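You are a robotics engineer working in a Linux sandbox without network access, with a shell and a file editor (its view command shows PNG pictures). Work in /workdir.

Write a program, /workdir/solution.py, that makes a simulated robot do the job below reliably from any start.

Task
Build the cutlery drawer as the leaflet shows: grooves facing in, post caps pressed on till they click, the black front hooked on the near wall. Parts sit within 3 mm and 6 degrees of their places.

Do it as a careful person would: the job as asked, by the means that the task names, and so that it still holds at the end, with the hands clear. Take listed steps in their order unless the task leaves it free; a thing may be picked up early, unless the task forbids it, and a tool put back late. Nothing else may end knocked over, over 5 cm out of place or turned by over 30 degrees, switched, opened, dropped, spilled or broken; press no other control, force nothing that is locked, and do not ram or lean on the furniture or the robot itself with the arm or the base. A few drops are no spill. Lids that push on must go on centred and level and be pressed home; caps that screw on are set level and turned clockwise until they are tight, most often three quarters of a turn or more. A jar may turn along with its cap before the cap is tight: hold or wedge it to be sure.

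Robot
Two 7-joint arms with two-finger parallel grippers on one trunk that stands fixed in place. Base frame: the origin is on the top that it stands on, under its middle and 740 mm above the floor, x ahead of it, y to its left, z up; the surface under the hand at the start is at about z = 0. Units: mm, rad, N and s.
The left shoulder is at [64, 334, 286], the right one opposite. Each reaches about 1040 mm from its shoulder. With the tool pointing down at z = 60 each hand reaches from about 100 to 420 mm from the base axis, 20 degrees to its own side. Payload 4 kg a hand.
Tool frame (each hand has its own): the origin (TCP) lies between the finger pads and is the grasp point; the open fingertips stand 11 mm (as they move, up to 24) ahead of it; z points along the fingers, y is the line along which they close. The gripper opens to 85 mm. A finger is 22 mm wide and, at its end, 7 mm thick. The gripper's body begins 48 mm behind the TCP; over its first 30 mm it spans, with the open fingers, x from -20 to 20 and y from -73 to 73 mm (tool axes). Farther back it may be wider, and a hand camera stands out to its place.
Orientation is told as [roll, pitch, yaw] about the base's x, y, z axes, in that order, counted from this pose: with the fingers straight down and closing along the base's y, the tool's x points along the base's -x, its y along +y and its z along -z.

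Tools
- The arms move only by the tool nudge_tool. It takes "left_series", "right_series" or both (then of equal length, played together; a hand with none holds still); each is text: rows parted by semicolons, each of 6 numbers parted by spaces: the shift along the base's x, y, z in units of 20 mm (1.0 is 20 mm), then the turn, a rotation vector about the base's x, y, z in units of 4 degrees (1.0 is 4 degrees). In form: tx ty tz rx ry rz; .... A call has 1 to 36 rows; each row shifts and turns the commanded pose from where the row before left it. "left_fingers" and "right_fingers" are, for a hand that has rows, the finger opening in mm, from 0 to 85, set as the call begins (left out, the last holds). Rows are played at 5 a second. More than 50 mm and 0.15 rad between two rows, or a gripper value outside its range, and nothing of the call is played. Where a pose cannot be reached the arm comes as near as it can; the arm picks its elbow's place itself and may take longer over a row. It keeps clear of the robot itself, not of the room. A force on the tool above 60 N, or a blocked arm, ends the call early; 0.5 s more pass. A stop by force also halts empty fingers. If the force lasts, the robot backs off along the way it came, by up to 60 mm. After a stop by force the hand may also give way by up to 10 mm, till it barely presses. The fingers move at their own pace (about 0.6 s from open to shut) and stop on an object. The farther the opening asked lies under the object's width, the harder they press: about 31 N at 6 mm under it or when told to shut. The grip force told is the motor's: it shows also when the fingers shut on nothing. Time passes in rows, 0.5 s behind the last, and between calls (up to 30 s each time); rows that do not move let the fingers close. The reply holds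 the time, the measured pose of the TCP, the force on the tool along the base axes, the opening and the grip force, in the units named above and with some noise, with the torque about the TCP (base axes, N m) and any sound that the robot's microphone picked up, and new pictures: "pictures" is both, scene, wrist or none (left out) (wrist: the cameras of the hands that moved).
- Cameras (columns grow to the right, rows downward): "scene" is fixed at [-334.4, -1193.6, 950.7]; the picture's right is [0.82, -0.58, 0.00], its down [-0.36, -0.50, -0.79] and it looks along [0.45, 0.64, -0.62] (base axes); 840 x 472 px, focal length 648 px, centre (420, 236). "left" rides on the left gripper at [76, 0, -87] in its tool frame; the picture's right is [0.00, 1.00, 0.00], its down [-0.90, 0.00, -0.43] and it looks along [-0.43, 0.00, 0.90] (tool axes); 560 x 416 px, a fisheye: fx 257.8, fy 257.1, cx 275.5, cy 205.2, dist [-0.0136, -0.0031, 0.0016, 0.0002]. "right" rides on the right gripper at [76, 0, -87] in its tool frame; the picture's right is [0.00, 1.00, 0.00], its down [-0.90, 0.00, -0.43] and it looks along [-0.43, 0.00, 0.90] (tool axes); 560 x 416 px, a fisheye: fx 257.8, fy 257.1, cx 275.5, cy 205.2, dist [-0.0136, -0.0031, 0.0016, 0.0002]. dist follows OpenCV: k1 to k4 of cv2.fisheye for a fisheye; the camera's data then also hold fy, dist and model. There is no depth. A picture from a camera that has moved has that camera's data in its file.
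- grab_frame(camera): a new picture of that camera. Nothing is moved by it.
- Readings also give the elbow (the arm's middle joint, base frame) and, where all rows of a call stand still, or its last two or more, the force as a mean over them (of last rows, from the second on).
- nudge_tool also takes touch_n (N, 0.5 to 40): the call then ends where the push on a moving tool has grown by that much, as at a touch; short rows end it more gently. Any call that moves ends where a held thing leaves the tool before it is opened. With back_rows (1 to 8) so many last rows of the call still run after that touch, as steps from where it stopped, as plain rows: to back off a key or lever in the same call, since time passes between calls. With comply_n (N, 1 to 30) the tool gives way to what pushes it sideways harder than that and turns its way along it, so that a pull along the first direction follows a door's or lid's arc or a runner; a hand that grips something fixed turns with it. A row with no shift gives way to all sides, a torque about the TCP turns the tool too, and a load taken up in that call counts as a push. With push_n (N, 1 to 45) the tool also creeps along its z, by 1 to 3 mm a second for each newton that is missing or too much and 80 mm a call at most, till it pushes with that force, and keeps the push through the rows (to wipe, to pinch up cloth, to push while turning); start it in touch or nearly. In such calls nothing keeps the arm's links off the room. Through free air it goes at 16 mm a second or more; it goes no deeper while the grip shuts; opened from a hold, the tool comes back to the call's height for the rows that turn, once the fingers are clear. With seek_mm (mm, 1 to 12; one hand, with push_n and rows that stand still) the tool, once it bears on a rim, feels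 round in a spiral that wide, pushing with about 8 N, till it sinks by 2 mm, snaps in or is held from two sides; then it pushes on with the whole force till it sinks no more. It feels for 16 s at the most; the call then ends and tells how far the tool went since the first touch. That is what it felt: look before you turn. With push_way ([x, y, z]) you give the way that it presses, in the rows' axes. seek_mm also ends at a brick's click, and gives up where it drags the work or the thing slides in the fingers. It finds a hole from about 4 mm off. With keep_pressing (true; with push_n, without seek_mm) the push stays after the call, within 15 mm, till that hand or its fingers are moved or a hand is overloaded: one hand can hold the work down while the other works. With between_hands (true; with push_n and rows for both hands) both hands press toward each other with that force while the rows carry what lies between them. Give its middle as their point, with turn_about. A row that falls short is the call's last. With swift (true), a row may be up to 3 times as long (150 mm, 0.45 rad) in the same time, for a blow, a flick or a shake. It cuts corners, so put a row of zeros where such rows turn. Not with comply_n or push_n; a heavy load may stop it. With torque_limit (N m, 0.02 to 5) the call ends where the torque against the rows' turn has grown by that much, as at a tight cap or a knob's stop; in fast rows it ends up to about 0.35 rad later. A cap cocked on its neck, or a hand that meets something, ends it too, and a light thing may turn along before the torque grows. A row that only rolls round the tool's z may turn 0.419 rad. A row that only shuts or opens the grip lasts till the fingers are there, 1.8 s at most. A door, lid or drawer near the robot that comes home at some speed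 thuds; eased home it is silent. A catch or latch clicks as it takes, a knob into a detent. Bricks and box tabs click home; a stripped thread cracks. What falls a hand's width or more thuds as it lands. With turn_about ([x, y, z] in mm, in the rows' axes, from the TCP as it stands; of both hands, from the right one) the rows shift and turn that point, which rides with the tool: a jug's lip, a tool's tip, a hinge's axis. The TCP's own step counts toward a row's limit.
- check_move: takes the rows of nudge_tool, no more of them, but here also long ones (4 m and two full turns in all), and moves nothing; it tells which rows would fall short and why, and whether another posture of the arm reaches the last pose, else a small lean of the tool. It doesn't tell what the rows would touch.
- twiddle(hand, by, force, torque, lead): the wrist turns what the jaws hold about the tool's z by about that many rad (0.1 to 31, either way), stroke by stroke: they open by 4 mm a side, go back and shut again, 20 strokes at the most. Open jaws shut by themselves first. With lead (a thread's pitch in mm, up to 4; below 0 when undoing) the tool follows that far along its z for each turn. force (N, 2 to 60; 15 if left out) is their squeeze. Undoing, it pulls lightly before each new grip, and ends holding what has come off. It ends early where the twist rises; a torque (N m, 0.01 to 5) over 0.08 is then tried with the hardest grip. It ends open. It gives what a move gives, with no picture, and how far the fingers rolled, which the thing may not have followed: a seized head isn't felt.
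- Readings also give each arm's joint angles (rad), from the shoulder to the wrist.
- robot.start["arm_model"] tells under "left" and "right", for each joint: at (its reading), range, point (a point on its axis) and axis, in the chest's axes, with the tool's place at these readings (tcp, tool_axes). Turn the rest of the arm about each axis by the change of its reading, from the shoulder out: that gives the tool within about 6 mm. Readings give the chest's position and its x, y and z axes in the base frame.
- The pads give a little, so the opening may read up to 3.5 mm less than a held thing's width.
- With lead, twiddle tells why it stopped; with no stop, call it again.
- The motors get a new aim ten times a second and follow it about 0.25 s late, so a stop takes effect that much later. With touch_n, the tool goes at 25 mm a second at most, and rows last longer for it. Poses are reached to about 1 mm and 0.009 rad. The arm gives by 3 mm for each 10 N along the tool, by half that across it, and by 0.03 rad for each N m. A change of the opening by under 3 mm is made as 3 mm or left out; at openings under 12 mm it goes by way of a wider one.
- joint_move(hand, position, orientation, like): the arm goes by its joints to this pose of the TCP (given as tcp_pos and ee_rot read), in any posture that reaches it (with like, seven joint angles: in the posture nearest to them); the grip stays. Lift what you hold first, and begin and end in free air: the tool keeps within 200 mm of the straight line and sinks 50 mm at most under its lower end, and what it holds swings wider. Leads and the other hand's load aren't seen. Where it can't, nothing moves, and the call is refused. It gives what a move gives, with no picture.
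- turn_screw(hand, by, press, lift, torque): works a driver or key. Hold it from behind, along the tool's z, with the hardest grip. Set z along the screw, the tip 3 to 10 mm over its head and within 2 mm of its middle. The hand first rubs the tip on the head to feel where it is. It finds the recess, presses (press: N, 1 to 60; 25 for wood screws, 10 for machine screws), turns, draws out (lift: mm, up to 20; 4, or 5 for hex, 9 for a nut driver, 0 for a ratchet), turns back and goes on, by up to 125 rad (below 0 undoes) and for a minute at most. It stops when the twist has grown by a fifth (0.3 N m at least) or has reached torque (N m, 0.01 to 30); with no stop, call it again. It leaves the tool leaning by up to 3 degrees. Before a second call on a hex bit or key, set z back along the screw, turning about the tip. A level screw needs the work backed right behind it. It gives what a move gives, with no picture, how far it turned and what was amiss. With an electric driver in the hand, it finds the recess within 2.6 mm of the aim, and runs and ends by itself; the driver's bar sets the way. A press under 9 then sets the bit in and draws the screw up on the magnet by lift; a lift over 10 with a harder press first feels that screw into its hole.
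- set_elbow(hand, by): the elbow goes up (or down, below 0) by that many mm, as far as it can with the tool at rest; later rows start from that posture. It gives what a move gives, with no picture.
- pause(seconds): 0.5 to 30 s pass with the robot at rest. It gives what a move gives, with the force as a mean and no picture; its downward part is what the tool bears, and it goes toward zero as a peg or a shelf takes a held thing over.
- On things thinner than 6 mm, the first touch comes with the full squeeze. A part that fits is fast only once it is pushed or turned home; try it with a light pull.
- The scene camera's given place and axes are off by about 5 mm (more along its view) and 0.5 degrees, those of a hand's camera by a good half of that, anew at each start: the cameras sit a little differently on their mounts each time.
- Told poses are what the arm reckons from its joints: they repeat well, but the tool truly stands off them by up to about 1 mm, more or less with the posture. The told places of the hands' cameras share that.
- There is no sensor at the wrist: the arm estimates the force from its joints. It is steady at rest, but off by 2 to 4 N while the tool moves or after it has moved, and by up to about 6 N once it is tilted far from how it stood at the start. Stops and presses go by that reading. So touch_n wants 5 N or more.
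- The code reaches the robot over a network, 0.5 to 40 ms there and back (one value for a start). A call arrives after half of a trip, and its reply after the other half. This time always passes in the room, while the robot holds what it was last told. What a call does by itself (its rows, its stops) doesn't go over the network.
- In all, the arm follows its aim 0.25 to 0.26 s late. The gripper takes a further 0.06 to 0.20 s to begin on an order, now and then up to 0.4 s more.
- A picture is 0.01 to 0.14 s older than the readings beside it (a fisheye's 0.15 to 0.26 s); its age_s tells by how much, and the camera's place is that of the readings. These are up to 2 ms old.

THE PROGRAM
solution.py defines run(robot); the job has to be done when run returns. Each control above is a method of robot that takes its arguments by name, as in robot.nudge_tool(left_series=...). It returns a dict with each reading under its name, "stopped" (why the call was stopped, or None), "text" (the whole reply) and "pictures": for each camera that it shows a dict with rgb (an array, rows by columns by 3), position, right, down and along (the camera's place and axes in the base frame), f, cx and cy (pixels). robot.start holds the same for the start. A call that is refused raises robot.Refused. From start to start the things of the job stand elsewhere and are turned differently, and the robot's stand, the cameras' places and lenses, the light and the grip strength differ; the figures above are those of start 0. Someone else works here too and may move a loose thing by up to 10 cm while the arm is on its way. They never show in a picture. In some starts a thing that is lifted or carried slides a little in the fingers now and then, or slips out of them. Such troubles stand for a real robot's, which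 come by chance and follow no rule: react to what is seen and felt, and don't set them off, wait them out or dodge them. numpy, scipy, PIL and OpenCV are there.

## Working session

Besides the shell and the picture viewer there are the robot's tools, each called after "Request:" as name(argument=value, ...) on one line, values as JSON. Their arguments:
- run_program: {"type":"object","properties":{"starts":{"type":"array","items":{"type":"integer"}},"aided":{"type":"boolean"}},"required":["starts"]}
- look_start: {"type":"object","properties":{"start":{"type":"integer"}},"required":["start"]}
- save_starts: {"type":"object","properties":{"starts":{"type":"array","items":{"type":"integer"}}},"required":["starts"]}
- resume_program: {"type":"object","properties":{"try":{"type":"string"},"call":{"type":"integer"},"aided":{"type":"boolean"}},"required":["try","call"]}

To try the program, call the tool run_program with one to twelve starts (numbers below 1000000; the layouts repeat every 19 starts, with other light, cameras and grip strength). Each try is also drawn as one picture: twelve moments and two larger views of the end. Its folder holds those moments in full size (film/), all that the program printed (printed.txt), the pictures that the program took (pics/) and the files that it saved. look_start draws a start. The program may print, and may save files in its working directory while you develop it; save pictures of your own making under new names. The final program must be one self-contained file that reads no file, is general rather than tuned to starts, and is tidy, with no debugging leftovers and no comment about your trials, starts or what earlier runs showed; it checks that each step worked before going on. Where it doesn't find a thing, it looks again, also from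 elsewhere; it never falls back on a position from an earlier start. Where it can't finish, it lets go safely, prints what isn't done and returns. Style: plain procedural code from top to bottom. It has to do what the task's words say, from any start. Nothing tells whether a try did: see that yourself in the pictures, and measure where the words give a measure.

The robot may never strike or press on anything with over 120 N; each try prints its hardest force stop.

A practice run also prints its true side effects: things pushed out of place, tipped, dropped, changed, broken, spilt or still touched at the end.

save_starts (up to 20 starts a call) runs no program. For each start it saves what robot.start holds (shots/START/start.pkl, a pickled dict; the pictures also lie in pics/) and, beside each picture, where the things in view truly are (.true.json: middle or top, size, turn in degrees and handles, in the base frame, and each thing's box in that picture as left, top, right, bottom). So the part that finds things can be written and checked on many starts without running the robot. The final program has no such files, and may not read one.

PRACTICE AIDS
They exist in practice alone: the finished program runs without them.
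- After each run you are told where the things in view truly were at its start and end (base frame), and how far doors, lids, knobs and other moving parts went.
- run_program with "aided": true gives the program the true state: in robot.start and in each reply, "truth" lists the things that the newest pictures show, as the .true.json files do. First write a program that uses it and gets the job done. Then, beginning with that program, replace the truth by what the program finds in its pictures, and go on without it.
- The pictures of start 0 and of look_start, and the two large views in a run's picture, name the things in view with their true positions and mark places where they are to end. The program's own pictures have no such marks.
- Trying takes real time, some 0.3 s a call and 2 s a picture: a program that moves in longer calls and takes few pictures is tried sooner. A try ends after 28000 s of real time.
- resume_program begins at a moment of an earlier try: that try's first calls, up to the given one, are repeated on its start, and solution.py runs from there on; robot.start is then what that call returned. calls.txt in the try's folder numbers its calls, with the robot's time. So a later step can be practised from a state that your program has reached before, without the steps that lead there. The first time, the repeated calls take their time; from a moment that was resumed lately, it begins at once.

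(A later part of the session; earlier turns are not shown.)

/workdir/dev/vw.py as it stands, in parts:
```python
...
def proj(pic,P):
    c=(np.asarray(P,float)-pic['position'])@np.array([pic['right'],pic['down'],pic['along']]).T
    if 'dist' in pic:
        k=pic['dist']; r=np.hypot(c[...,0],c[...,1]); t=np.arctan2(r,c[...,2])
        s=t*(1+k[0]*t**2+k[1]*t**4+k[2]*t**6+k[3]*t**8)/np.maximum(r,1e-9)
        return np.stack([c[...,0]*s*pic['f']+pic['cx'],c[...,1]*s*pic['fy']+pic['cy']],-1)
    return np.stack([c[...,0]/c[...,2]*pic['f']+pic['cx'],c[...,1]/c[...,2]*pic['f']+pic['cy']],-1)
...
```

View /workdir/pics/a.png

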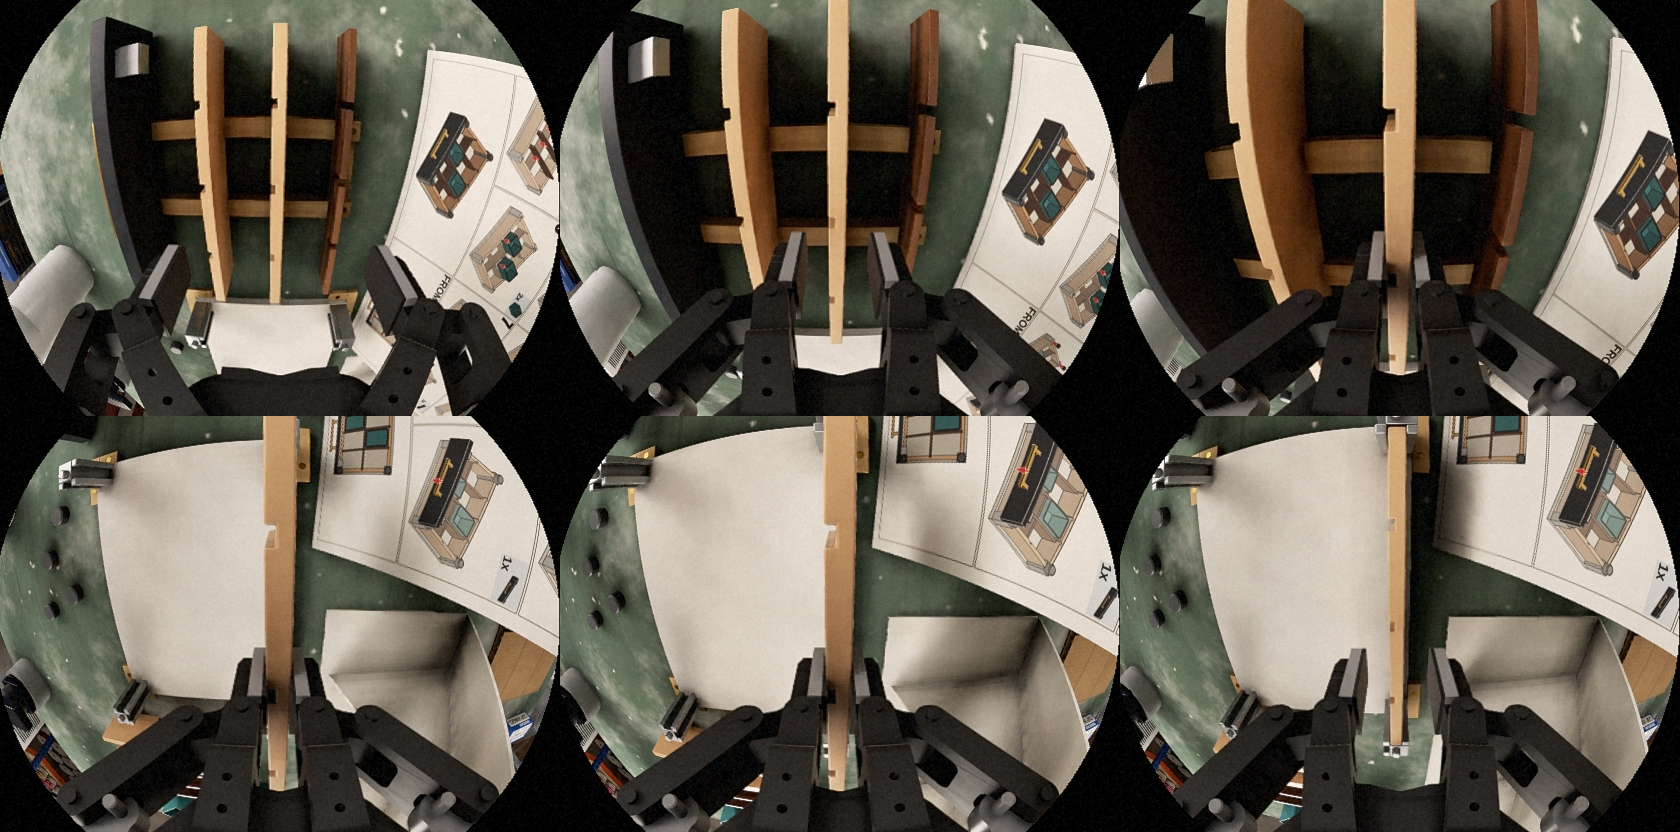

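```bash
mkdir -p /workdir/src; cd /workdir; cat > src/10_shapes.py <<'E'
"""Builds the cutlery drawer in the leaflet's order.

Each part is found with the hand cameras, measured again from close by, gripped,
measured in the fingers, eased into its place and then checked there.
Units are mm, rad and N. Poses are 4 x 4 matrices in the robot's base frame.
"""
import itertools
from types import SimpleNamespace

import cv2
import numpy as np
from scipy.ndimage import gaussian_filter1d
from scipy.spatial.transform import Rotation

HANDS = ("left", "right")
DEG = np.pi / 180
cell = SimpleNamespace()  # what is known of the robot and the things, filled in by run()


class Trouble(Exception):
    """A step did not work out."""


# ---------------------------------------------------------------- poses

def pose(x=0.0, y=0.0, z=0.0, rx=0.0, ry=0.0, rz=0.0):
    """A shift and a rotation vector as a pose."""
    matrix = np.eye(4)
    matrix[:3, :3] = cv2.Rodrigues(np.array([rx, ry, rz], float))[0]
    matrix[:3, 3] = x, y, z
    return matrix


def unpose(matrix):
    return np.r_[matrix[:3, 3], Rotation.from_matrix(matrix[:3, :3]).as_rotvec()]


def between(first, second):
    """The second pose in the axes of the first."""
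    return np.linalg.inv(first) @ second


def apply(matrix, points):
    return np.asarray(points, float) @ matrix[:3, :3].T + matrix[:3, 3]


def raised(matrix, by):
    return pose(z=by) @ matrix


def at_height(matrix, z):
    return raised(matrix, z - matrix[2, 3])


def heading(matrix):
    return np.arctan2(matrix[1, 0], matrix[0, 0])


def wrap(angle):
    return (angle + np.pi) % (2 * np.pi) - np.pi


def unit(vectors):
    return vectors / (np.linalg.norm(vectors, axis=-1, keepdims=True) + 1e-12)


DOWN = pose(rx=np.pi)  # fingers down, the camera on the +x side
HALF_TURN = pose(rz=np.pi)


# ---------------------------------------------------------------- shapes
# A shape is a set of boxes (x0, x1, y0, y1, z0, z1) with points along its edges. A part's
# x runs along it, its grooves or hooks face +y and its origin is the middle of its foot.

def inside(boxes, points, margin=0.0):
    points = points[:, None]
    return ((points > boxes[:, 0::2] - margin) & (points < boxes[:, 1::2] + margin)).all(2).any(1)


def shape(name, colour, size, boxes, spacing=3.0):
    """Each edge point has a tangent and the normals of the two faces that meet there."""
    boxes, axes, rows = np.array(boxes, float), np.eye(3), []
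    for box, along in itertools.product(boxes, range(3)):
        a, b = (along + 1) % 3, (along + 2) % 3
        start, end = box[2 * along:2 * along + 2]
        count = max(2, int((end - start) / spacing))
        for side_a, side_b in itertools.product((0, 1), repeat=2):
            corner = axes[a] * box[2 * a + side_a] + axes[b] * box[2 * b + side_b]
            for t in np.linspace(start, end, count + 2)[1:-1]:
                rows.append([corner + axes[along] * t, axes[along],
                             axes[a] * (2 * side_a - 1), axes[b] * (2 * side_b - 1)])
    rows = np.array(rows)
    point, first, second = rows[:, 0], 0.2 * rows[:, 2], 0.2 * rows[:, 3]
    covered = inside(boxes, point + first - second) | inside(boxes, point - first + second)
    return SimpleNamespace(name=name, colour=colour, size=np.array(size, float), boxes=boxes,
                           edges=rows[~covered], round=False)


def spans(length, cuts):
    """The stretches of a board that its 7 mm cuts leave."""
    ends = [-length / 2] + [c + side for c in cuts for side in (-3.5, 3.5)] + [length / 2]
    return list(zip(ends[0::2], ends[1::2]))


def wall_shape(name, length, grooves):
    boxes = [(-length / 2, length / 2, -5, 1, 0, 60)]
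    boxes += [(a, b, 1, 5, 0, 60) for a, b in spans(length, grooves)]
    wall = shape(name, "pale", (length, 10, 60), boxes)
    wall.cuts = grooves
    return wall


def divider_shape(name, length, notches, whole, notched):
    boxes = [(-length / 2, length / 2, -3, 3, *whole)]
    boxes += [(a, b, -3, 3, *notched) for a, b in spans(length, notches)]
    return shape(name, "brown", (length, 6, 42), boxes)


def cap_shape():
    cap = shape("post cap", "black", (24, 24, 15), [(-8.4, 8.4, -8.4, 8.4, 0, 15)])
    angles = np.arange(36) * 10 * DEG
    out = np.c_[np.cos(angles), np.sin(angles), 0 * angles]
    cap.edges = np.array([[12 * o + (0, 0, z), (-o[1], o[0], 0), o, (0, 0, up)]
                          for o in out for z, up in ((0, -1), (15, 1))])
    cap.round = True
    return cap


def bottom_shape():
    boxes = [(-102, 102, -142, 142, 4, FLOOR)]
    post = [(-6, 12, -6, 12), (-12, -5.8, -12, -5.8), (5.8, 12, -12, -6), (-12, -6, 5.8, 12)]
    for (x, y), (x0, x1, y0, y1) in itertools.product(POSTS, post):
        boxes.append((*sorted(x + np.sign(x) * np.array([x0, x1])),
                      *sorted(y + np.sign(y) * np.array([y0, y1])), FLOOR, RIM))
    bottom = shape("drawer bottom", "white", (204, 284, FLOOR), boxes, 4.0)
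    bottom.edges = bottom.edges[bottom.edges[:, 0, 2] >= FLOOR]
    return bottom


FLOOR, RIM = 12.0, 72.0  # heights of the drawer's floor and of its posts and walls
GROOVES = (-64, 0, 64)
POSTS = [(90, 130), (90, -130), (-90, 130), (-90, -130)]
BOTTOM = bottom_shape()
LONG_WALL = wall_shape("long wall", 245, GROOVES)
SHORT_WALL = wall_shape("short wall", 165, (0,))
LONG_DIVIDER = divider_shape("long divider", 257, GROOVES, (0, 21), (21, 42))
CROSS_DIVIDER = divider_shape("cross divider", 177, (0,), (21, 42), (0, 21))
BIN = shape("bin", "teal", (79, 55, 56), [
    (-39.5, 39.5, -27.5, -25.5, 0, 56), (-39.5, 39.5, 25.5, 27.5, 0, 56),
    (-39.5, -37.5, -25.5, 25.5, 0, 56), (37.5, 39.5, -25.5, 25.5, 0, 56),
    (-37.5, 37.5, -25.5, 25.5, 0, 2)])
CAP = cap_shape()
FRONT = shape("front", "black", (284, 14, 80), [
    (-142, 142, -7, 7, 0, 80),
    (-116, -92, 7, 29, 65, 68), (-116, -92, 26, 29, 51, 65),
    (92, 116, 7, 29, 65, 68), (92, 116, 26, 29, 51, 65)])
E
cat > src/20_vision.py <<'E'


# ---------------------------------------------------------------- cameras

def project(view, points):
    """Columns and rows of points in a hand camera's fisheye picture."""
    local = (points - view.camera[:3, 3]) @ view.camera[:3, :3]
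    off_axis = np.hypot(local[..., 0], local[..., 1])
    angle = np.arctan2(off_axis, local[..., 2])
    scale = angle * np.polyval(view.bend, angle ** 2) / np.maximum(off_axis, 1e-9)
    return local[..., :2] * scale[..., None] * view.focal + view.centre


def sample(image, pixels):
    """The picture's values at any array of pixels."""
    flat = pixels.reshape(-1, 2).astype(np.float32)
    padded = np.resize(flat, (len(flat) // 1024 + 1, 1024, 2))
    values = cv2.remap(image, padded, None, cv2.INTER_LINEAR, borderMode=cv2.BORDER_REPLICATE)
    return values.reshape(-1, *image.shape[2:])[:len(flat)].reshape(pixels.shape[:-1] + image.shape[2:])


def finger_lead(width):
    """How far the fingertips stand ahead of the TCP at this opening."""
    return np.sqrt(57.0 ** 2 - (width / 2 - 5) ** 2) - 32.7


def hand_outline(width):
    """Boxes in the tool's frame that hide things from its camera."""
    boxes = [(-38, 38, -42, 42, -200, -50)]
    for side in (-1, 1):
        boxes.append((-13, 13, *sorted(side * (width / 2 + np.array([-0.3, 14]))), -30, finger_lead(width) + 2))
        boxes.append((-22, 22, *sorted(side * np.array([min(width / 2, 12) - 0.3, 80])), -110, -32))
        boxes.append((-22, 22, *sorted(side * (width / 2 + np.array([-0.3, 40]))), -40, finger_lead(width) - 34))
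    return np.array(boxes, float)


def make_view(hand, picture, tool, width):
    told = np.eye(4)
    told[:3] = np.array([picture[key] for key in ("right", "down", "along", "position")]).T
    rgb = np.asarray(picture["rgb"], np.float32)
    return SimpleNamespace(
        hand=hand, rgb=rgb, told=told, camera=told @ cell.mount[hand], tool=tool,
        outline=hand_outline(width), focal=np.array([picture["f"], picture["fy"]]),
        centre=np.array([picture["cx"], picture["cy"]]), bend=np.r_[picture["dist"][::-1], 1.0])


def crossed(boxes, frame, eye, points):
    """Whether the line from each point to the eye passes through one of the boxes."""
    back = np.linalg.inv(frame)
    start = apply(back, points)[:, None]
    ray = apply(back, eye) - start + 1e-9
    first, second = (boxes[:, 0::2] - start) / ray, (boxes[:, 1::2] - start) / ray
    enter = np.maximum(np.minimum(first, second).max(2), 0)
    leave = np.minimum(np.maximum(first, second).min(2), 1)
    return (enter < leave).any(1)


def visible(view, points, things=()):
    """Whether points are in the picture, hidden neither by the hand nor by things (shape, pose)."""
    pixels = project(view, points)
    size = np.array(view.rgb.shape[1::-1])
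    shown = ((pixels > 5) & (pixels < size - 6)).all(1)
    shown &= np.linalg.norm(pixels - size / 2, axis=1) < size[0] / 2 - 12
    for boxes, frame in [(view.outline, view.tool)] + [(s.boxes, at) for s, at in things]:
        shown[shown] = ~crossed(boxes, frame, view.camera[:3, 3], points[shown])
    return shown


# ---------------------------------------------------------------- fitting a shape's edges

def edges_in_view(view, form, at, others):
    """The edge points that this view should show."""
    edges = form.edges
    eye = apply(np.linalg.inv(at), view.camera[:3, 3])
    facing = np.einsum("nkj,nj->nk", edges[:, 2:], unit(eye - edges[:, 0]))
    edges = edges[facing.max(1) > 0.2]
    clear = edges[:, 0] + 0.3 * (edges[:, 2] + edges[:, 3])
    return edges[visible(view, apply(at, clear), [(form, at)] + list(others))]


def edge_profiles(view, at, edges, reach):
    """The strength of the colour step at each quarter pixel across each edge point."""
    pixels = project(view, apply(at, edges[:, 0]))
    along = unit(project(view, apply(at, edges[:, 0] + edges[:, 1])) - pixels)
    across = along @ np.array([[0, 1], [-1, 0]])
    steps = np.arange(-4 * reach - 8, 4 * reach + 9) / 4
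    grid = pixels[:, None] + steps[:, None] * across[:, None]
    colours = np.mean([sample(view.rgb, grid + k * along[:, None]) for k in (-1.5, -0.5, 0.5, 1.5)], 0)
    slope = 4 * np.linalg.norm(gaussian_filter1d(colours, 2.5, axis=1, order=1), axis=2)
    level = gaussian_filter1d(colours.mean(2), 8, axis=1)
    return pixels, across, slope[:, 8:-8], (slope / (3.0 + 0.03 * level))[:, 8:-8]


def find_edges(view, at, edges, reach):
    """Where the picture has a step near each edge point, its direction and how sure that is."""
    pixels, across, slope, contrast = edge_profiles(view, at, edges, reach)
    steps = np.linspace(-reach, reach, slope.shape[1])
    peaks = (slope[:, 1:-1] >= slope[:, :-2]) & (slope[:, 1:-1] > slope[:, 2:])
    merit = peaks * (np.sqrt(contrast) * np.exp(-0.5 * (steps / reach) ** 2))[:, 1:-1]
    rows, best = np.arange(len(edges)), merit.argmax(1) + 1
    before, peak, after = (slope[rows, best + k] for k in (-1, 0, 1))
    nudge = np.clip((before - after) / (2 * (before - 2 * peak + after) - 1e-9), -1, 1) / 4
    sure = np.clip(contrast[rows, best] - 0.6, 0, 1) * peaks.any(1)
    return pixels + across * (steps[best] + nudge)[:, None], across, sure


def settle(arrange, guess, spread, reaches):
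    """Moves the unknowns till the edges of the (view, shape, pose, others) that arrange gives
    for them lie on the pictures' edges. Spread says how far each may be from its guess.
    Returns them, and each edge point with whether it was found."""
    guess, spread = np.array(guess, float), np.array(spread, float)
    values, free = guess.copy(), np.flatnonzero(spread)
    for reach in reaches:
        marks = []
        for view, form, at, others in arrange(values):
            edges = edges_in_view(view, form, at, others)
            marks.append((edges, *find_edges(view, at, edges, reach)))
        sure = np.concatenate([mark[3] for mark in marks])

        def misses(trial):
            return np.concatenate([((project(view, apply(at, edges[:, 0])) - found) * across).sum(1)
                                   for (view, _, at, _), (edges, found, across, _) in zip(arrange(trial), marks)])

        miss = misses(values)
        slopes = np.array([(misses(values + 0.01 * spread * np.eye(len(values))[k]) - miss) / 0.01 for k in free]).T
        step = np.zeros(len(free))
        for scale in np.geomspace(reach, reach / 5, 8):
            weight = 2 * sure / (1 + ((miss + slopes @ step) / scale) ** 2) ** 2
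            weighted = slopes.T * weight
            step = -np.linalg.solve(weighted @ slopes + np.eye(len(free)),
                                    weighted @ miss + (values - guess)[free] / spread[free])
        values[free] += step * spread[free]
    found = (np.abs(misses(values)) < 1.0) & (sure > 0.2)
    return values, np.concatenate([mark[0] for mark in marks]), found
E
cat > src/40_arms.py <<'E'


# ---------------------------------------------------------------- what the arms can reach

UPPER_ARM, FOREARM, WRIST = 421.0, 314.0, 309.0
CAMERA = np.array([76.0, 0.0, -87.0])  # in the tool's frame
HIGH = 330.0  # a height of the TCP that clears all that stands on the bench


def posture(hand, tool):
    """Elbow, wrist, the wrist's bend and the last joint's angle, with the elbow up."""
    shoulder, along = cell.shoulder[hand], tool[:3, 2]
    wrist = tool[:3, 3] - WRIST * along
    span = np.linalg.norm(wrist - shoulder)
    out = (wrist - shoulder) / span
    cosine = np.clip((UPPER_ARM ** 2 + span ** 2 - FOREARM ** 2) / (2 * UPPER_ARM * span), -1, 1)
    elbow = shoulder + UPPER_ARM * (out * cosine + unit((0, 0, 1) - out * out[2]) * np.sqrt(1 - cosine ** 2))
    forearm = unit(wrist - elbow) @ tool[:3, :3]
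    return elbow, wrist, np.arccos(forearm[2]), np.arctan2(forearm[1], forearm[0])


def box_points(boxes, spacing):
    grids = [np.meshgrid(*[np.linspace(box[k], box[k + 1], int((box[k + 1] - box[k]) / spacing) + 2)
                           for k in (0, 2, 4)]) for box in boxes]
    return np.concatenate([np.stack(grid, -1).reshape(-1, 3) for grid in grids])


def hand_points(width):
    """Points of the fingers, their links, the gripper, its camera and the wrist."""
    lead, half = finger_lead(width), width / 2
    fingers = box_points([(-11, 11, half, half + 7, lead - 30, lead)], 6)
    links = box_points([(-18, 18, half, half + 22, lead - 58, lead - 40),
                        (-20, 20, 25, 60 + width / 7, -90, -48)], 14)
    body = box_points([(-36, 36, -36, 36, -300, -70), (55, 98, -22, 22, -125, -76),
                       (40, 82, -45, 45, -200, -155)], 24)
    return np.concatenate([fingers, fingers * (1, -1, 1), links, links * (1, -1, 1), body])


def strain(hand, tool, points):
    """0 for an easy pose, more towards the arm's limits, and infinite where the arm cannot
    take it or would bring the points (in the tool's frame) near the robot or the leaflets."""
    elbow, wrist, bend, twist = posture(hand, tool)
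    span = np.linalg.norm(wrist - cell.shoulder[hand])
    if not (252 < span < 727 and 0.25 < bend < 1.9):
        return np.inf
    points = apply(tool, points)
    forearm = np.linspace(elbow, wrist, 6)
    for other, shoulder in cell.shoulder.items():
        room = np.where(points[:, 2] < 120, 54, 66 if other == hand else 80)
        if (np.linalg.norm(points[:, :2] - shoulder[:2], axis=1) < room).any():
            return np.inf
    if (np.linalg.norm(points[:, :2], axis=1) < 55).any() or (np.linalg.norm(forearm[:, :2], axis=1) < 100).any():
        return np.inf  # the mast between the arms
    if cell.drawer is not None:
        local = apply(np.linalg.inv(cell.drawer), points)
        if ((local[:, 2] < 285) & (local[:, 0] > np.minimum(130 + 0.45 * local[:, 2], 185))).any():
            return np.inf  # the leaflets that stand behind the drawer
    return max(0, 285 - span) / 30 + max(0, span - 600) / 100 + max(0, abs(twist) - 2.3) * 3


def easy(hand, tool, points):
    """The strain of a pose to stop at: the last joint must be off its stop there."""
    return strain(hand, tool, points) if abs(posture(hand, tool)[3]) < 2.8 else np.inf


def yaw_and_lean(tool):
    """Splits the tool's orientation into a turn about the vertical and a lean from it."""
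    x, y, z, w = Rotation.from_matrix(tool[:3, :3] @ DOWN[:3, :3]).as_quat()
    yaw = 2 * np.arctan2(z, w)
    return yaw, unpose(pose(rz=-yaw) @ tool @ DOWN)[3:]


def leg(start, end, turns):
    """Poses on the straight way to the end, one for each row, with so many extra full turns."""
    (yaw, lean), (end_yaw, end_lean) = yaw_and_lean(start), yaw_and_lean(end)
    turn = wrap(end_yaw - yaw) + 2 * np.pi * turns
    shift = end[:3, 3] - start[:3, 3]
    rows = int(max(np.linalg.norm(shift) / 42, np.hypot(turn, np.linalg.norm(end_lean - lean)) / 0.13)) + 1
    return [pose(*(start[:3, 3] + t * shift), rz=yaw + t * turn) @ pose(0, 0, 0, *(lean + t * (end_lean - lean))) @ DOWN
            for t in np.arange(1, rows + 1) / rows]


def route(hand, stops, points):
    """A way through the stops that keeps clear and keeps the last joint in range, or None."""
    way = [cell.aim[hand]]
    joint = cell.reading[hand + "_joint angles"][6] * cell.twist_sign[hand]
    for stop in stops:
        for turns in (0, 1, -1):
            poses = leg(way[-1], stop, turns)
            twists = np.unwrap([posture(hand, p)[3] for p in [way[-1]] + poses])
            twists += 2 * np.pi * np.round((joint - twists[0]) / (2 * np.pi))
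            if np.abs(twists[1:]).max() < max(2.95, abs(twists[0]) + 0.02):
                break
        else:
            return None
        if not all(np.isfinite(strain(hand, p, points)) for p in poses[:-1]):
            return None
        way, joint = way + poses, twists[-1]
    return way[1:]


# ---------------------------------------------------------------- moving

def note(reply):
    cell.reading.update({key: value for key, value in reply.items() if key != "pictures"})
    return reply


def measured(hand):
    tool = pose(*cell.reading[hand + "_tcp_pos"])
    tool[:3, :3] = Rotation.from_euler("xyz", cell.reading[hand + "_ee_rot"]).as_matrix() @ np.diag([-1, 1, -1])
    return tool


def opening(hand):
    return cell.reading[hand + "_width"]


def play(hand, poses, fingers=None, **options):
    """Moves the hand's aim through the poses. Returns why it was stopped, or None."""
    if fingers is not None:
        options[hand + "_fingers"] = float(fingers)
    for first in range(0, len(poses), 36):
        way = [cell.aim[hand]] + list(poses[first:first + 36])
        rows = [np.r_[(b[:3, 3] - a[:3, 3]) / 20, unpose(b @ np.linalg.inv(a))[3:] / (4 * DEG)]
                for a, b in zip(way, way[1:])]
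        options[hand + "_series"] = "; ".join(" ".join("%.5f" % value for value in row) for row in rows)
        stopped = note(cell.robot.nudge_tool(**options))["stopped"]
        cell.aim[hand] = way[-1]
        if stopped:
            cell.aim[hand] = measured(hand)
            return stopped
    return None


def steps(start, end, length):
    """Poses on a short straight way, so many mm apart."""
    change = unpose(between(start, end))
    count = int(max(np.linalg.norm(change[:3]) / length, np.linalg.norm(change[3:]) / 0.1)) + 1
    return [start @ pose(*(change * k / count)) for k in range(1, count + 1)]


def glide(hand, tool, length=25.0, fingers=None, **options):
    return play(hand, steps(cell.aim[hand], tool, length), fingers, **options)


def park_pose(hand):
    side = np.sign(cell.shoulder[hand][1])
    return pose(*(cell.shoulder[hand][:2] + (180, 270 * side)), HIGH, rz=side) @ DOWN


def travel(hand, tool, load=None, fingers=None):
    """Takes the hand, with the points of its load, through free air to a pose."""
    other = HANDS[hand == "left"]
    if not cell.parked[other]:
        cell.parked[hand] = True
        park(other)
    points = hand_points(opening(hand) if fingers is None else max(opening(hand), fingers))
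    if load is not None:
        points = np.concatenate([points, load])
    here, way = cell.aim[hand], None
    lowest = min(apply(here, points)[:, 2].min() - here[2, 3], apply(tool, points)[:, 2].min() - tool[2, 3])
    level = 100 - lowest
    for height in (level, level + 70, max(HIGH, level + 205)):
        start, end = at_height(here, max(here[2, 3], height)), at_height(tool, max(tool[2, 3], height))
        hubs = [cell.shoulder[hand][:2] + radius * unit(p[:2, 3] - cell.shoulder[hand][:2])
                for radius in (330, 480) for p in (start + end) [None] / 2]
        if cell.drawer is not None:
            hubs.insert(0, cell.drawer[:2, 3])
        choices = [[]] + [[pose(*(hub - p[:2, 3])) @ p for p in (start, end)] for hub in hubs]
        for choice in choices:
            stops = [start] + choice + [end, tool]
            stops = [b for a, b in zip([here] + stops, stops) if np.abs(a - b).max() > 1e-6]
            way = route(hand, stops, points)
            if way is not None:
                break
        if way is not None:
            break
    if way is None:
        raise Trouble("the %s hand finds no clear way" % hand)
    cell.parked[hand] = False
    stopped = play(hand, way + [tool], fingers)
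    miss = unpose(between(tool, measured(hand)))
    if stopped or np.linalg.norm(miss[:3]) > 5 or np.linalg.norm(miss[3:]) > 0.04:
        cell.aim[hand] = measured(hand)
        raise Trouble("the %s hand did not get there (%s)" % (hand, stopped or "it fell short"))


def park(hand):
    travel(hand, park_pose(hand))
    cell.parked[hand] = True


def look(hand):
    """A picture from the hand's camera, with the hand at rest."""
    picture = cell.robot.grab_frame(camera=hand)["pictures"][hand]
    return make_view(hand, picture, measured(hand), opening(hand))


def wake(robot):
    """Takes in the robot's state and lifts both hands clear."""
    model = robot.start["arm_model"]
    cell.robot, cell.reading, cell.drawer = robot, {}, None
    note(robot.start)
    chest = np.array(robot.start["chest position"])
    cell.shoulder = {h: chest + (*model[h]["point"][0][:2], model[h]["point"][1][2]) for h in HANDS}
    cell.twist_sign = {h: -np.sign(np.dot(model[h]["axis"][6], model[h]["tool_axes"][2])) for h in HANDS}
    cell.mount = {h: np.eye(4) for h in HANDS}
    cell.aim = {h: measured(h) for h in HANDS}
    cell.parked = {h: True for h in HANDS}
    for hand in HANDS:
        glide(hand, at_height(cell.aim[hand], max(HIGH, cell.aim[hand][2, 3])))
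E
cat > dev/rec.py <<'E'


# ======== development harness (not part of the final program) ========
import pickle as _pk, time as _tm
_make_view = make_view
_N = [0]
def make_view(hand, picture, tool, width):
    _N[0] += 1
    ok, png = cv2.imencode('.png', np.asarray(picture['rgb']))
    _pk.dump(dict(hand=hand, picture={**{k: v for k, v in picture.items() if k != 'rgb'}, 'png': png}, tool=tool, width=width,
                  mount=cell.mount[hand], drawer=cell.drawer, tag=getattr(cell, 'tag', ''), t=cell.reading['time_s']), open('v%03d.pkl' % _N[0], 'wb'))
    v = _make_view(hand, picture, tool, width); v.n = _N[0]
    return v
_LOG = open('log.txt', 'w')
def log(*a): print(*a, file=_LOG); _LOG.flush()
_play = play
def play(hand, poses, fingers=None, **options):
    want = poses[-1]
    r = _play(hand, poses, fingers, **options)
    m = measured(hand); R = cell.reading
    extra = [l for l in R['text'].split('\n') if not l.startswith(('left', 'right', 'time', 'chest'))]
    log('  %5.1f' % R['time_s'], hand[0], len(poses), 'to', np.round(want[:3, 3], 1), 'err', np.round(m[:3, 3] - want[:3, 3], 1), np.round(unpose(m @ np.linalg.inv(want))[3:] / DEG, 1),
        'F', R[hand + '_ft_force'], 'M', R[hand + '_moment'], 'w', R[hand + '_width'], 'q3,7', np.round(R[hand + '_joint angles'], 2)[[2, 6]], round(float(posture(hand, m)[3] * cell.twist_sign[hand]), 2), options or '', [e[:110] for e in extra] or '')
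    return r
E
cat > dev/x4.py <<'E'
def run(robot):
    wake(robot)
    tr=robot.start['truth']
    fr=[t for t in tr if t['name']=='long divider'][0]
    D=pose(fr['centre'][0]-60,fr['centre'][1]-325)
    for h in HANDS: park(h)
    def see(h,T,tag):
        cell.tag=tag
        travel(h,T); look(h)
    for h in HANDS:
        s=np.sign(cell.shoulder[h][1])
        see(h,pose(340,250*s,400)@DOWN,'lookout')
    cell.drawer=D
    pts=hand_points(85)
    for h in HANDS:
        for yaw,z in ((90,215),(0,215),(0,130),(-90,215),(-90,130),(180,215),(180,130)):
            opts=[D@pose(0,0,z,rz=yaw*DEG)@pose(-25 if z>200 else -45)@DOWN]
            T=opts[0]; pull=unit(cell.shoulder[h][:2]-T[:2,3])
            for k in range(0,100,20):
                T2=pose(*(pull*k))@T
                if np.isfinite(easy(h,T2,pts)): see(h,T2,'cal'); break
    spots=[(-80,270),(30,380),(-130,-240),(-20,-350),(-160,60),(-160,-90),(-40,-480)]
    for x,y in spots:
        best=min(((easy(h,T,pts)+abs(wrap(yaw*DEG))*0.1+(h!=getattr(cell,'last',''))*0.2,h,T) for h in HANDS for yaw in range(-90,91,45)
                  for T in [D@pose(x,y,230,rz=yaw*DEG)@pose(-25)@DOWN]),key=lambda c:c[0])
        if np.isfinite(best[0]): see(best[1],best[2],'survey'); cell.last=best[1]
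    th={}
    for t in robot.start['truth']+robot.grab_frame(camera='scene')['truth']: th[(t['name'],tuple(t['centre']))]=t
    _pk.dump(dict(D=D,things=list(th.values())),open('truth.pkl','wb'))
E
cat src/10_shapes.py src/20_vision.py src/40_arms.py dev/rec.py dev/x4.py > solution.py; python3 -c "import solution; print([(s.name,len(s.edges)) for s in (solution.BOTTOM,solution.LONG_WALL,solution.BIN,solution.FRONT)])"
```

```text
[('drawer bottom', 932), ('long wall', 564), ('bin', 346), ('front', 644)]
```

Request:
run_program(starts=[0,5], aided=true)

```text
start 0: the program ran to its end; ended at 88 s after 50 calls; force stops 0; side effects: none; picture: runs/007_start0/film.png
truly, at the start (base frame, mm): long drawer wall middle [290.0, 45.0, 34.0], turned -90.0 degrees; short drawer wall middle [260.0, -480.0, 34.0], turned 180.0 degrees; drawer bin middle [404.0, -544.0, 28.0], turned 1.0 degrees; long drawer wall middle [345.0, 45.0, 34.0], turned -90.0 degrees; short drawer wall middle [260.0, -524.0, 34.0], turned 180.0 degrees; drawer bin middle [316.0, -754.0, 28.0], turned -170.0 degrees; long divider middle [400.0, 45.0, 25.0], turned -90.0 degrees; cross divider middle [260.0, -568.0, 25.0], turned 0.0 degrees; cross divider middle [260.0, -612.0, 25.0], turned 0.0 degrees; cross divider middle [260.0, -656.0, 25.0], turned 0.0 degrees; hook-on drawer front middle [212.0, 45.0, 44.0], turned -90.0 degrees; post cap middle [183.0, -135.0, 8.0], turned -37.0 degrees; post cap middle [167.0, -263.0, 8.0], turned -142.0 degrees; post cap middle [129.0, -199.0, 8.0], turned -96.0 degrees; post cap middle [155.0, -422.0, 8.0], turned -99.0 degrees; drawer leaflet middle [602.0, -77.0, 133.0], turned -91.0 degrees
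truly, at the end (base frame, mm): long drawer wall middle [290.0, 45.0, 34.0], turned -90.0 degrees; short drawer wall middle [260.0, -480.0, 34.0], turned 180.0 degrees; drawer bin middle [404.0, -544.0, 28.0], turned 1.0 degrees; long drawer wall middle [345.0, 45.0, 34.0], turned -90.0 degrees; short drawer wall middle [260.0, -524.0, 34.0], turned 180.0 degrees; drawer bin middle [316.0, -754.0, 28.0], turned -170.0 degrees; long divider middle [400.0, 45.0, 25.0], turned -90.0 degrees; cross divider middle [260.0, -568.0, 25.0], turned 0.0 degrees; cross divider middle [260.0, -612.0, 25.0], turned 0.0 degrees; cross divider middle [260.0, -656.0, 25.0], turned 0.0 degrees; hook-on drawer front middle [212.0, 45.0, 44.0], turned -90.0 degrees; post cap middle [183.0, -135.0, 8.0], turned -37.0 degrees; post cap middle [167.0, -263.0, 8.0], turned -142.0 degrees; post cap middle [129.0, -199.0, 8.0], turned -96.0 degrees; post cap middle [155.0, -422.0, 8.0], turned -99.0 degrees; gooseneck spout middle [425.0, 489.0, 95.0], turned 0.0 degrees

start 5: the program ran to its end; ended at 101 s after 55 calls; force stops 0; side effects: none; picture: runs/007_start5/film.png
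truly, at the start (base frame, mm): long drawer wall middle [290.0, 545.0, 34.0], turned -90.0 degrees; short drawer wall middle [260.0, 20.0, 34.0], turned 180.0 degrees; drawer bin middle [14.0, 123.0, 28.0], turned -39.0 degrees; long drawer wall middle [345.0, 545.0, 34.0], turned -90.0 degrees; short drawer wall middle [260.0, -24.0, 34.0], turned 180.0 degrees; drawer bin middle [415.0, -135.0, 28.0], turned -157.0 degrees; long divider middle [400.0, 545.0, 25.0], turned -90.0 degrees; cross divider middle [260.0, -68.0, 25.0], turned 0.0 degrees; cross divider middle [260.0, -112.0, 25.0], turned 0.0 degrees; cross divider middle [260.0, -156.0, 25.0], turned 0.0 degrees; hook-on drawer front middle [212.0, 545.0, 44.0], turned -90.0 degrees; post cap middle [194.0, 288.0, 8.0], turned -56.0 degrees; post cap middle [122.0, 232.0, 8.0], turned -64.0 degrees; post cap middle [192.0, 204.0, 8.0], turned -114.0 degrees; post cap middle [132.0, 178.0, 8.0], turned 116.0 degrees; drawer leaflet middle [591.0, 460.0, 133.0], turned -90.0 degrees
truly, at the end (base frame, mm): long drawer wall middle [290.0, 545.0, 34.0], turned -90.0 degrees; short drawer wall middle [260.0, 20.0, 34.0], turned 180.0 degrees; drawer bin middle [14.0, 123.0, 28.0], turned -39.0 degrees; long drawer wall middle [345.0, 545.0, 34.0], turned -90.0 degrees; short drawer wall middle [260.0, -24.0, 34.0], turned 180.0 degrees; drawer bin middle [415.0, -135.0, 28.0], turned -157.0 degrees; long divider middle [400.0, 545.0, 25.0], turned -90.0 degrees; cross divider middle [260.0, -68.0, 25.0], turned 0.0 degrees; cross divider middle [260.0, -112.0, 25.0], turned 0.0 degrees; cross divider middle [260.0, -156.0, 25.0], turned 0.0 degrees; hook-on drawer front middle [212.0, 545.0, 44.0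], turned -90.0 degrees; post cap middle [194.0, 288.0, 8.0], turned -56.0 degrees; post cap middle [122.0, 232.0, 8.0], turned -64.0 degrees; post cap middle [192.0, 204.0, 8.0], turned -114.0 degrees; post cap middle [132.0, 178.0, 8.0], turned 116.0 degrees; side sprayer middle [423.0, 850.0, 73.0], turned -90.0 degrees
```

```bash
cd /workdir; cut -c1-200 runs/007_start0/log.txt | sed 's/F \[.*\] w/w/'
```

```text
    0.8 l 1 to [453.6 -76.  351. ] err [0.1 0.1 0.1] [0. 0. 0.] w 85.1 q3,7 [0.07 2.37] 2.34  
    1.7 r 2 to [ 209.  -782.1  330. ] err [0.4 0.5 0.6] [-0.1  0.  -0. ] w 85.1 q3,7 [ 0.48 -1.73] -1.89  
    8.8 l 33 to [240.  599.9 330. ] err [-1.   0.  -1.6] [0.1 0.3 0.2] w 85.1 q3,7 [1.05 0.04] -0.02  
   12.9 r 18 to [ 240.  -600.1  330. ] err [-0.5  0.4  0. ] [-0.1  0.1  0.3] w 85.1 q3,7 [ 0.13 -0.  ] -0.01  
   15.5 l 10 to [340. 250. 400.] err [-1.3 -1.  -1.3] [0.  0.  0.1] w 85.1 q3,7 [ 0.26 -0.3 ] -0.28  
   18.2 l 10 to [240.  599.9 330. ] err [-0.8  0.  -1.7] [ 0.1 -0.  -0.1] w 85.1 q3,7 [1.08 0.04] -0.01  
   20.9 r 10 to [ 340. -250.  400.] err [-1.1  0.1  0.3] [-0.1 -0.1 -0.1] w 85.1 q3,7 [-0.58 -0.23] -0.28  
   23.4 r 10 to [ 240.  -600.1  330. ] err [-1.1 -0.1 -0.1] [ 0.  -0.  -0.3] w 85.1 q3,7 [ 0.15 -0.01] -0.02  
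   28.9 l 23 to [ 331.9 -286.7  215. ] err [-0.6 -0.8 -1.2] [ 0.  -0.1  0.2] w 85.1 q3,7 [-0.16 -2.77] -2.73  
   32.2 l 14 to [ 315. -280.  215.] err [-0.1 -1.4 -0.8] [0.2 0.1 0.2] w 85.1 q3,7 [-0.36 -1.28] -1.18  
   33.6 l 4 to [ 295. -280.  130.] err [-0.5 -1.4 -1.2] [0.2 0.1 0.3] w 85.1 q3,7 [-0.38 -1.36] -1.21  
   37.0 l 14 to [ 340. -255.  215.] err [ 0.5 -1.1 -1.3] [-0.2 -0.   0.4] w 85.1 q3,7 [-0.68  0.22] 0.44  
   38.4 l 4 to [ 340. -235.  130.] err [-0.1 -1.  -1.2] [ 0.  -0.1  0.4] w 85.1 q3,7 [-0.66  0.16] 0.45  
   41.7 l 14 to [ 365. -280.  215.] err [-0.4 -1.8 -1.7] [-0.1 -0.1  0.3] w 85.1 q3,7 [-0.85  1.88] 2.03  
   43.1 l 4 to [ 385. -280.  130.] err [ 0.  -1.5 -2.1] [-0.1 -0.1  0.3] w 85.1 q3,7 [-0.88  1.83] 2.05  
   50.3 l 33 to [240.  599.9 330. ] err [ 0.8 -1.4 -3.6] [0.1 0.1 0.6] w 85.1 q3,7 [ 0.18 -0.02] -0.04  
   55.0 r 21 to [ 340. -305.  215.] err [ 0.2  1.7 -0.4] [ 0.1  0.1 -0. ] w 85.1 q3,7 [-0.35  1.45] 1.48  
   58.4 r 14 to [ 315. -280.  215.] err [-0.3  1.  -0.6] [ 0.   0.1 -0.2] w 85.1 q3,7 [-0.32 -0.2 ] -0.2  
   59.8 r 4 to [ 295. -280.  130.] err [-0.1  0.6 -1.1] [ 0.   0.1 -0.1] w 85.1 q3,7 [-0.41 -0.36] -0.21  
   63.1 r 14 to [ 340. -255.  215.] err [ 0.7  0.  -1.5] [-0.1 -0.1 -0.1] w 85.1 q3,7 [-0.22 -1.86] -1.84  
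   64.5 r 4 to [ 340. -235.  130.] err [ 0.6  0.6 -1.1] [-0.1 -0.1  0. ] w 85.1 q3,7 [-0.22 -2.01] -1.9  
   67.6 r 12 to [ 240.  -600.1  330. ] err [ 0.2 -0.1 -1.2] [ 0.3  0.  -0.3] w 85.1 q3,7 [0.39 0.  ] -0.02  
   71.8 l 16 to [235. -10. 230.] err [ 0.8 -2.9 -3.8] [-0.2 -0.   0.3] w 85.1 q3,7 [-1.04 -1.54] -1.1  
   73.4 l 5 to [345. 100. 230.] err [ 1.2 -1.6 -3.4] [-0.3 -0.   0.4] w 85.1 q3,7 [-1.08 -1.12] -0.68  
   77.1 l 14 to [240.  599.9 330. ] err [ 0.9 -0.8 -3.4] [0.1 0.2 0.4] w 85.1 q3,7 [-0.29 -0.04] -0.03  
   79.4 r 9 to [ 185. -520.  230.] err [ 0.1  0.  -1. ] [ 0.1  0.1 -0.2] w 85.1 q3,7 [0.31 0.94] 0.98  
   81.0 r 5 to [ 295. -630.  230.] err [ 0.1 -0.3 -1.4] [ 0.  -0.  -0.1] w 85.1 q3,7 [0.32 1.01] 0.9  
   84.0 r 12 to [ 155. -220.  230.] err [-0.3  0.1 -1.1] [-0.1 -0.1 -0.1] w 85.1 q3,7 [-0.65 -0.19] -0.87  
   87.5 r 15 to [ 275. -760.  230.] err [ 0.7 -0.2 -1.2] [-0.1 -0.1 -0.1] w 85.1 q3,7 [0.48 1.32] 1.11  
```

```bash
cd /workdir; cat > dev/x5.py <<'E'
def run(robot):
    wake(robot)
    h='left'
    A=cell.aim[h].copy()
    B=pose(-60,50,-40)@A
    for k in range(5):
        glide(h,B,30); glide(h,A,30)
    log('many rows')
    for k in range(3):
        glide(h,B,2.7); glide(h,A,30)
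    log('turns')
    C=B@pose(rz=-2.0)
    for k in range(3):
        play(h,leg(A,C,0)); play(h,leg(C,A,0))
    log('other hand')
    for k in range(3):
        glide('right',raised(cell.aim['right'],10)); play(h,[A])
    log('fine')
    for k in range(14):
        play(h,[raised(cell.aim[h],-0.3)]); log(cell.reading[h+'_joint angles'])
E
cat src/10_shapes.py src/20_vision.py src/40_arms.py dev/rec.py dev/x5.py > solution.py
```

```text
(no output)
```

Request:
run_program(starts=[1])

```text
start 1: the program ran to its end; ended at 82 s after 44 calls; force stops 0; side effects: none; picture: runs/008_start1/film.png
truly, at the start (base frame, mm): long drawer wall middle [340.0, 495.0, 34.0], turned -90.0 degrees; short drawer wall middle [310.0, -30.0, 34.0], turned 180.0 degrees; drawer bin middle [274.0, -301.0, 28.0], turned 138.0 degrees; long drawer wall middle [395.0, 495.0, 34.0], turned -90.0 degrees; short drawer wall middle [310.0, -74.0, 34.0], turned 180.0 degrees; drawer bin middle [441.0, -242.0, 28.0], turned 180.0 degrees; long divider middle [450.0, 495.0, 25.0], turned -90.0 degrees; cross divider middle [310.0, -118.0, 25.0], turned 0.0 degrees; cross divider middle [310.0, -162.0, 25.0], turned 0.0 degrees; cross divider middle [310.0, -206.0, 25.0], turned 0.0 degrees; hook-on drawer front middle [262.0, 495.0, 44.0], turned -90.0 degrees; post cap middle [219.0, 272.0, 8.0], turned -124.0 degrees; post cap middle [186.0, 219.0, 8.0], turned -121.0 degrees; post cap middle [162.0, 147.0, 8.0], turned 109.0 degrees; post cap middle [223.0, 170.0, 8.0], turned 23.0 degrees; drawer bottom middle [390.0, 170.0, 40.0], turned -90.0 degrees
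truly, at the end (base frame, mm): long drawer wall middle [340.0, 495.0, 34.0], turned -90.0 degrees; short drawer wall middle [310.0, -30.0, 34.0], turned 180.0 degrees; drawer bin middle [274.0, -301.0, 28.0], turned 138.0 degrees; long drawer wall middle [395.0, 495.0, 34.0], turned -90.0 degrees; short drawer wall middle [310.0, -74.0, 34.0], turned 180.0 degrees; drawer bin middle [441.0, -242.0, 28.0], turned 180.0 degrees; long divider middle [450.0, 495.0, 25.0], turned -90.0 degrees; cross divider middle [310.0, -118.0, 25.0], turned 0.0 degrees; cross divider middle [310.0, -162.0, 25.0], turned 0.0 degrees; cross divider middle [310.0, -206.0, 25.0], turned 0.0 degrees; hook-on drawer front middle [262.0, 495.0, 44.0], turned -90.0 degrees; post cap middle [219.0, 272.0, 8.0], turned -124.0 degrees; post cap middle [186.0, 219.0, 8.0], turned -121.0 degrees; post cap middle [162.0, 147.0, 8.0], turned 109.0 degrees; post cap middle [223.0, 170.0, 8.0], turned 23.0 degrees; drawer bottom middle [390.0, 170.0, 40.0], turned -90.0 degrees
```

```bash
cd /workdir; cut -c1-200 runs/008_start1/log.txt | sed 's/F \[.*//; s/to \[[^]]*\]//'
```

```text
    0.8 l 1  err [0.1 0.  0. ] [-0.1 -0.  -0. ] 
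    1.7 r 2  err [-0.6 -0.2 -0.5] [0.1 0.  0. ] 
    3.5 l 3  err [0.2 0.4 0.2] [-0.  0. -0.] 
    4.8 l 3  err [0.5 0.  0.7] [-0.  -0.  -0.1] 
    5.9 l 3  err [0.1 0.3 0. ] [-0.2 -0.  -0. ] 
    7.8 l 3  err [-0.7  0.8 -0.5] [-0.1 -0.  -0. ] 
    9.6 l 3  err [ 0.6 -0.4  0.3] [-0.  -0.  -0.1] 
   11.5 l 3  err [-0.7  0.2  0.4] [-0.1 -0.  -0. ] 
   13.4 l 3  err [ 1.  -0.1  0.2] [-0.  0. -0.] 
   15.2 l 3  err [-1.2  1.1  0.2] [-0.1 -0.  -0. ] 
   16.5 l 3  err [-1.6  0.4 -0.5] [-0.1 -0.  -0. ] 
   17.6 l 3  err [-0.6  0.4 -0.2] [ 0.1  0.1 -0.1] 
many rows
   25.4 l 33  err [ 0.2 -0.6  0.8] [-0.  -0.  -0.1] 
   27.3 l 3  err [-0.1  0.1  0.6] [-0.1 -0.  -0. ] 
   35.2 l 33  err [ 1.3 -1.4  0.2] [-0.  -0.  -0.1] 
   36.3 l 3  err [ 1.5 -1.5  0.3] [ 0.1  0.1 -0. ] 
   43.4 l 33  err [ 1.3 -1.9  1.2] [-0.1 -0.  -0. ] 
   44.5 l 3  err [ 2.1 -2.   1. ] [ 0.1  0.1 -0.1] 
turns
   48.7 l 16  err [ 0.8 -3.1  1. ] [ 0.   0.1 -1.8] 
   52.4 l 16  err [ 2.2 -2.9  1. ] [-0.1 -0.1 -1.6] 
   56.1 l 16  err [ 0.2 -3.   0.7] [ 0.4 -0.4 -1.7] 
   59.9 l 16  err [ 1.9 -2.6  1.2] [-0.3 -0.1 -1.5] 
   63.6 l 16  err [ 0.7 -2.6  1.4] [ 0.4  0.2 -1.5] 
   67.3 l 16  err [ 1.9 -2.5  1.1] [-0.4 -0.1 -1.7] 
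other hand
   68.0 r 1  err [-0.5 -0.2  0.4] [0. 0. 0.] 
   68.7 l 1  err [ 1.6 -2.3  1. ] [-0.3 -0.1 -1.5] 
   69.4 r 1  err [ 0.2  0.  -0.3] [0. 0. 0.] 
   70.1 l 1  err [ 1.6 -2.3  1. ] [-0.3 -0.1 -1.5] 
   70.8 r 1  err [0.1 0.2 0.2] [0.1 0.  0. ] 
   71.6 l 1  err [ 1.6 -2.3  1. ] [-0.3 -0.1 -1.5] 
fine
   72.3 l 1  err [ 1.6 -2.3  1.3] [-0.3 -0.1 -1.5] 
[0.382, 0.602, 1.761, 1.564, -0.595, 1.688, -1.775]
   73.0 l 1  err [ 1.7 -2.6  0.7] [-0.4 -0.1 -1.5] 
[0.382, 0.602, 1.761, 1.567, -0.597, 1.686, -1.775]
   73.7 l 1  err [ 1.8 -2.5  1. ] [-0.3 -0.1 -1.5] 
[0.382, 0.602, 1.761, 1.567, -0.597, 1.686, -1.775]
   74.4 l 1  err [ 1.7 -2.5  1.4] [-0.3 -0.1 -1.5] 
[0.382, 0.602, 1.761, 1.567, -0.597, 1.686, -1.775]
   75.1 l 1  err [ 1.7 -2.5  1.7] [-0.3 -0.1 -1.5] 
[0.382, 0.602, 1.761, 1.567, -0.597, 1.686, -1.775]
   75.8 l 1  err [ 1.6 -2.4  0.9] [-0.4 -0.1 -1.5] 
[0.382, 0.604, 1.761, 1.571, -0.597, 1.682, -1.773]
   76.5 l 1  err [ 1.6 -2.3  1.2] [-0.3 -0.1 -1.5] 
[0.382, 0.604, 1.761, 1.569, -0.597, 1.682, -1.773]
   77.3 l 1  err [ 1.6 -2.3  1.5] [-0.3 -0.1 -1.5] 
[0.382, 0.602, 1.761, 1.569, -0.597, 1.682, -1.773]
   78.0 l 1  err [ 1.8 -2.3  0.7] [-0.4 -0.1 -1.5] 
[0.382, 0.604, 1.759, 1.573, -0.597, 1.681, -1.773]
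   78.7 l 1  err [ 1.7 -2.3  1. ] [-0.3 -0.1 -1.5] 
[0.382, 0.604, 1.759, 1.573, -0.597, 1.681, -1.773]
   79.4 l 1  err [ 1.7 -2.3  1.3] [-0.3 -0.1 -1.5] 
[0.382, 0.604, 1.759, 1.573, -0.597, 1.681, -1.773]
   80.1 l 1  err [ 1.9 -2.3  0.6] [-0.4 -0.1 -1.5] 
[0.382, 0.604, 1.759, 1.576, -0.599, 1.677, -1.772]
   80.8 l 1  err [ 1.9 -2.3  0.9] [-0.3 -0.1 -1.5] 
[0.384, 0.606, 1.759, 1.576, -0.599, 1.677, -1.772]
   81.5 l 1  err [ 1.9 -2.4  1.2] [-0.3 -0.1 -1.5] 
[0.384, 0.604, 1.759, 1.576, -0.599, 1.677, -1.772]
```

```bash
cd /workdir; python3 - <<'E'
s=open('src/40_arms.py').read()
s=s.replace('''def steps(start, end, length):''','''def anchor(hand):
    """In free air: brings the reckoned aim to within the arm's smallest step of where the hand is."""
    tool, limit = measured(hand), np.repeat([0.35, 0.003], 3)
    cell.aim[hand] = tool @ pose(*np.clip(unpose(between(tool, cell.aim[hand])), -limit, limit))


def steps(start, end, length):''')
s=s.replace('''    if stopped or np.linalg.norm(miss[:3]) > 5 or np.linalg.norm(miss[3:]) > 0.04:
        cell.aim[hand] = measured(hand)
''','''    anchor(hand)
    if stopped or np.linalg.norm(miss[:3]) > 5 or np.linalg.norm(miss[3:]) > 0.04:
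''')
open('src/40_arms.py','w').write(s)
s=open('dev/rec.py').read()
s=s.replace("'q3,7', np.round(R[hand + '_joint angles'], 2)[[2, 6]]","'el', int(np.linalg.norm(posture(hand, m)[0]-R[hand+'_elbow'])), 'q7', round(R[hand + '_joint angles'][6], 2)")
open('dev/rec.py','w').write(s)
s=open('dev/x4.py').read()
s=s.replace("    for h in HANDS: park(h)\n","")
s=s.replace("see(h,pose(340,250*s,400)@DOWN,'lookout')","see(h,pose(340,250*s,400)@DOWN,'lookout'); cell.parked[h]=True\n    cell.parked={h:False for h in HANDS}")
s=s.replace("    for h in HANDS:\n        for yaw,z in","    for h in sorted(HANDS,key=lambda h:-abs(cell.shoulder[h][1]-D[1,3])):\n        for yaw,z in")
s=s.replace("((90,215),(0,215),(0,130),(-90,215),(-90,130),(180,215),(180,130))","((90,215),(0,215),(0,130),(-90,215),(180,215))")
s+='''    if abs(robot.start['left_tcp_pos'][0]-365.4)<0.3:
        h=cell.last
        for ax in range(6):
            log('axis',ax)
            for k in range(9 if ax<3 else 6):
                v=np.zeros(6); v[ax]=0.35 if ax<3 else 0.004
                A=cell.aim[h].copy(); A[:3,3]+=v[:3]; A[:3,:3]=pose(*v)[:3,:3]@A[:3,:3]
                _play(h,[A]); log('FINE',cell.reading[h+'_tcp_pos'],cell.reading[h+'_ee_rot'],cell.reading[h+'_joint angles'])
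'''
open('dev/x4.py','w').write(s)
E
cat src/10_shapes.py src/20_vision.py src/40_arms.py dev/rec.py dev/x4.py > solution.py
```

```text
(no output)
```

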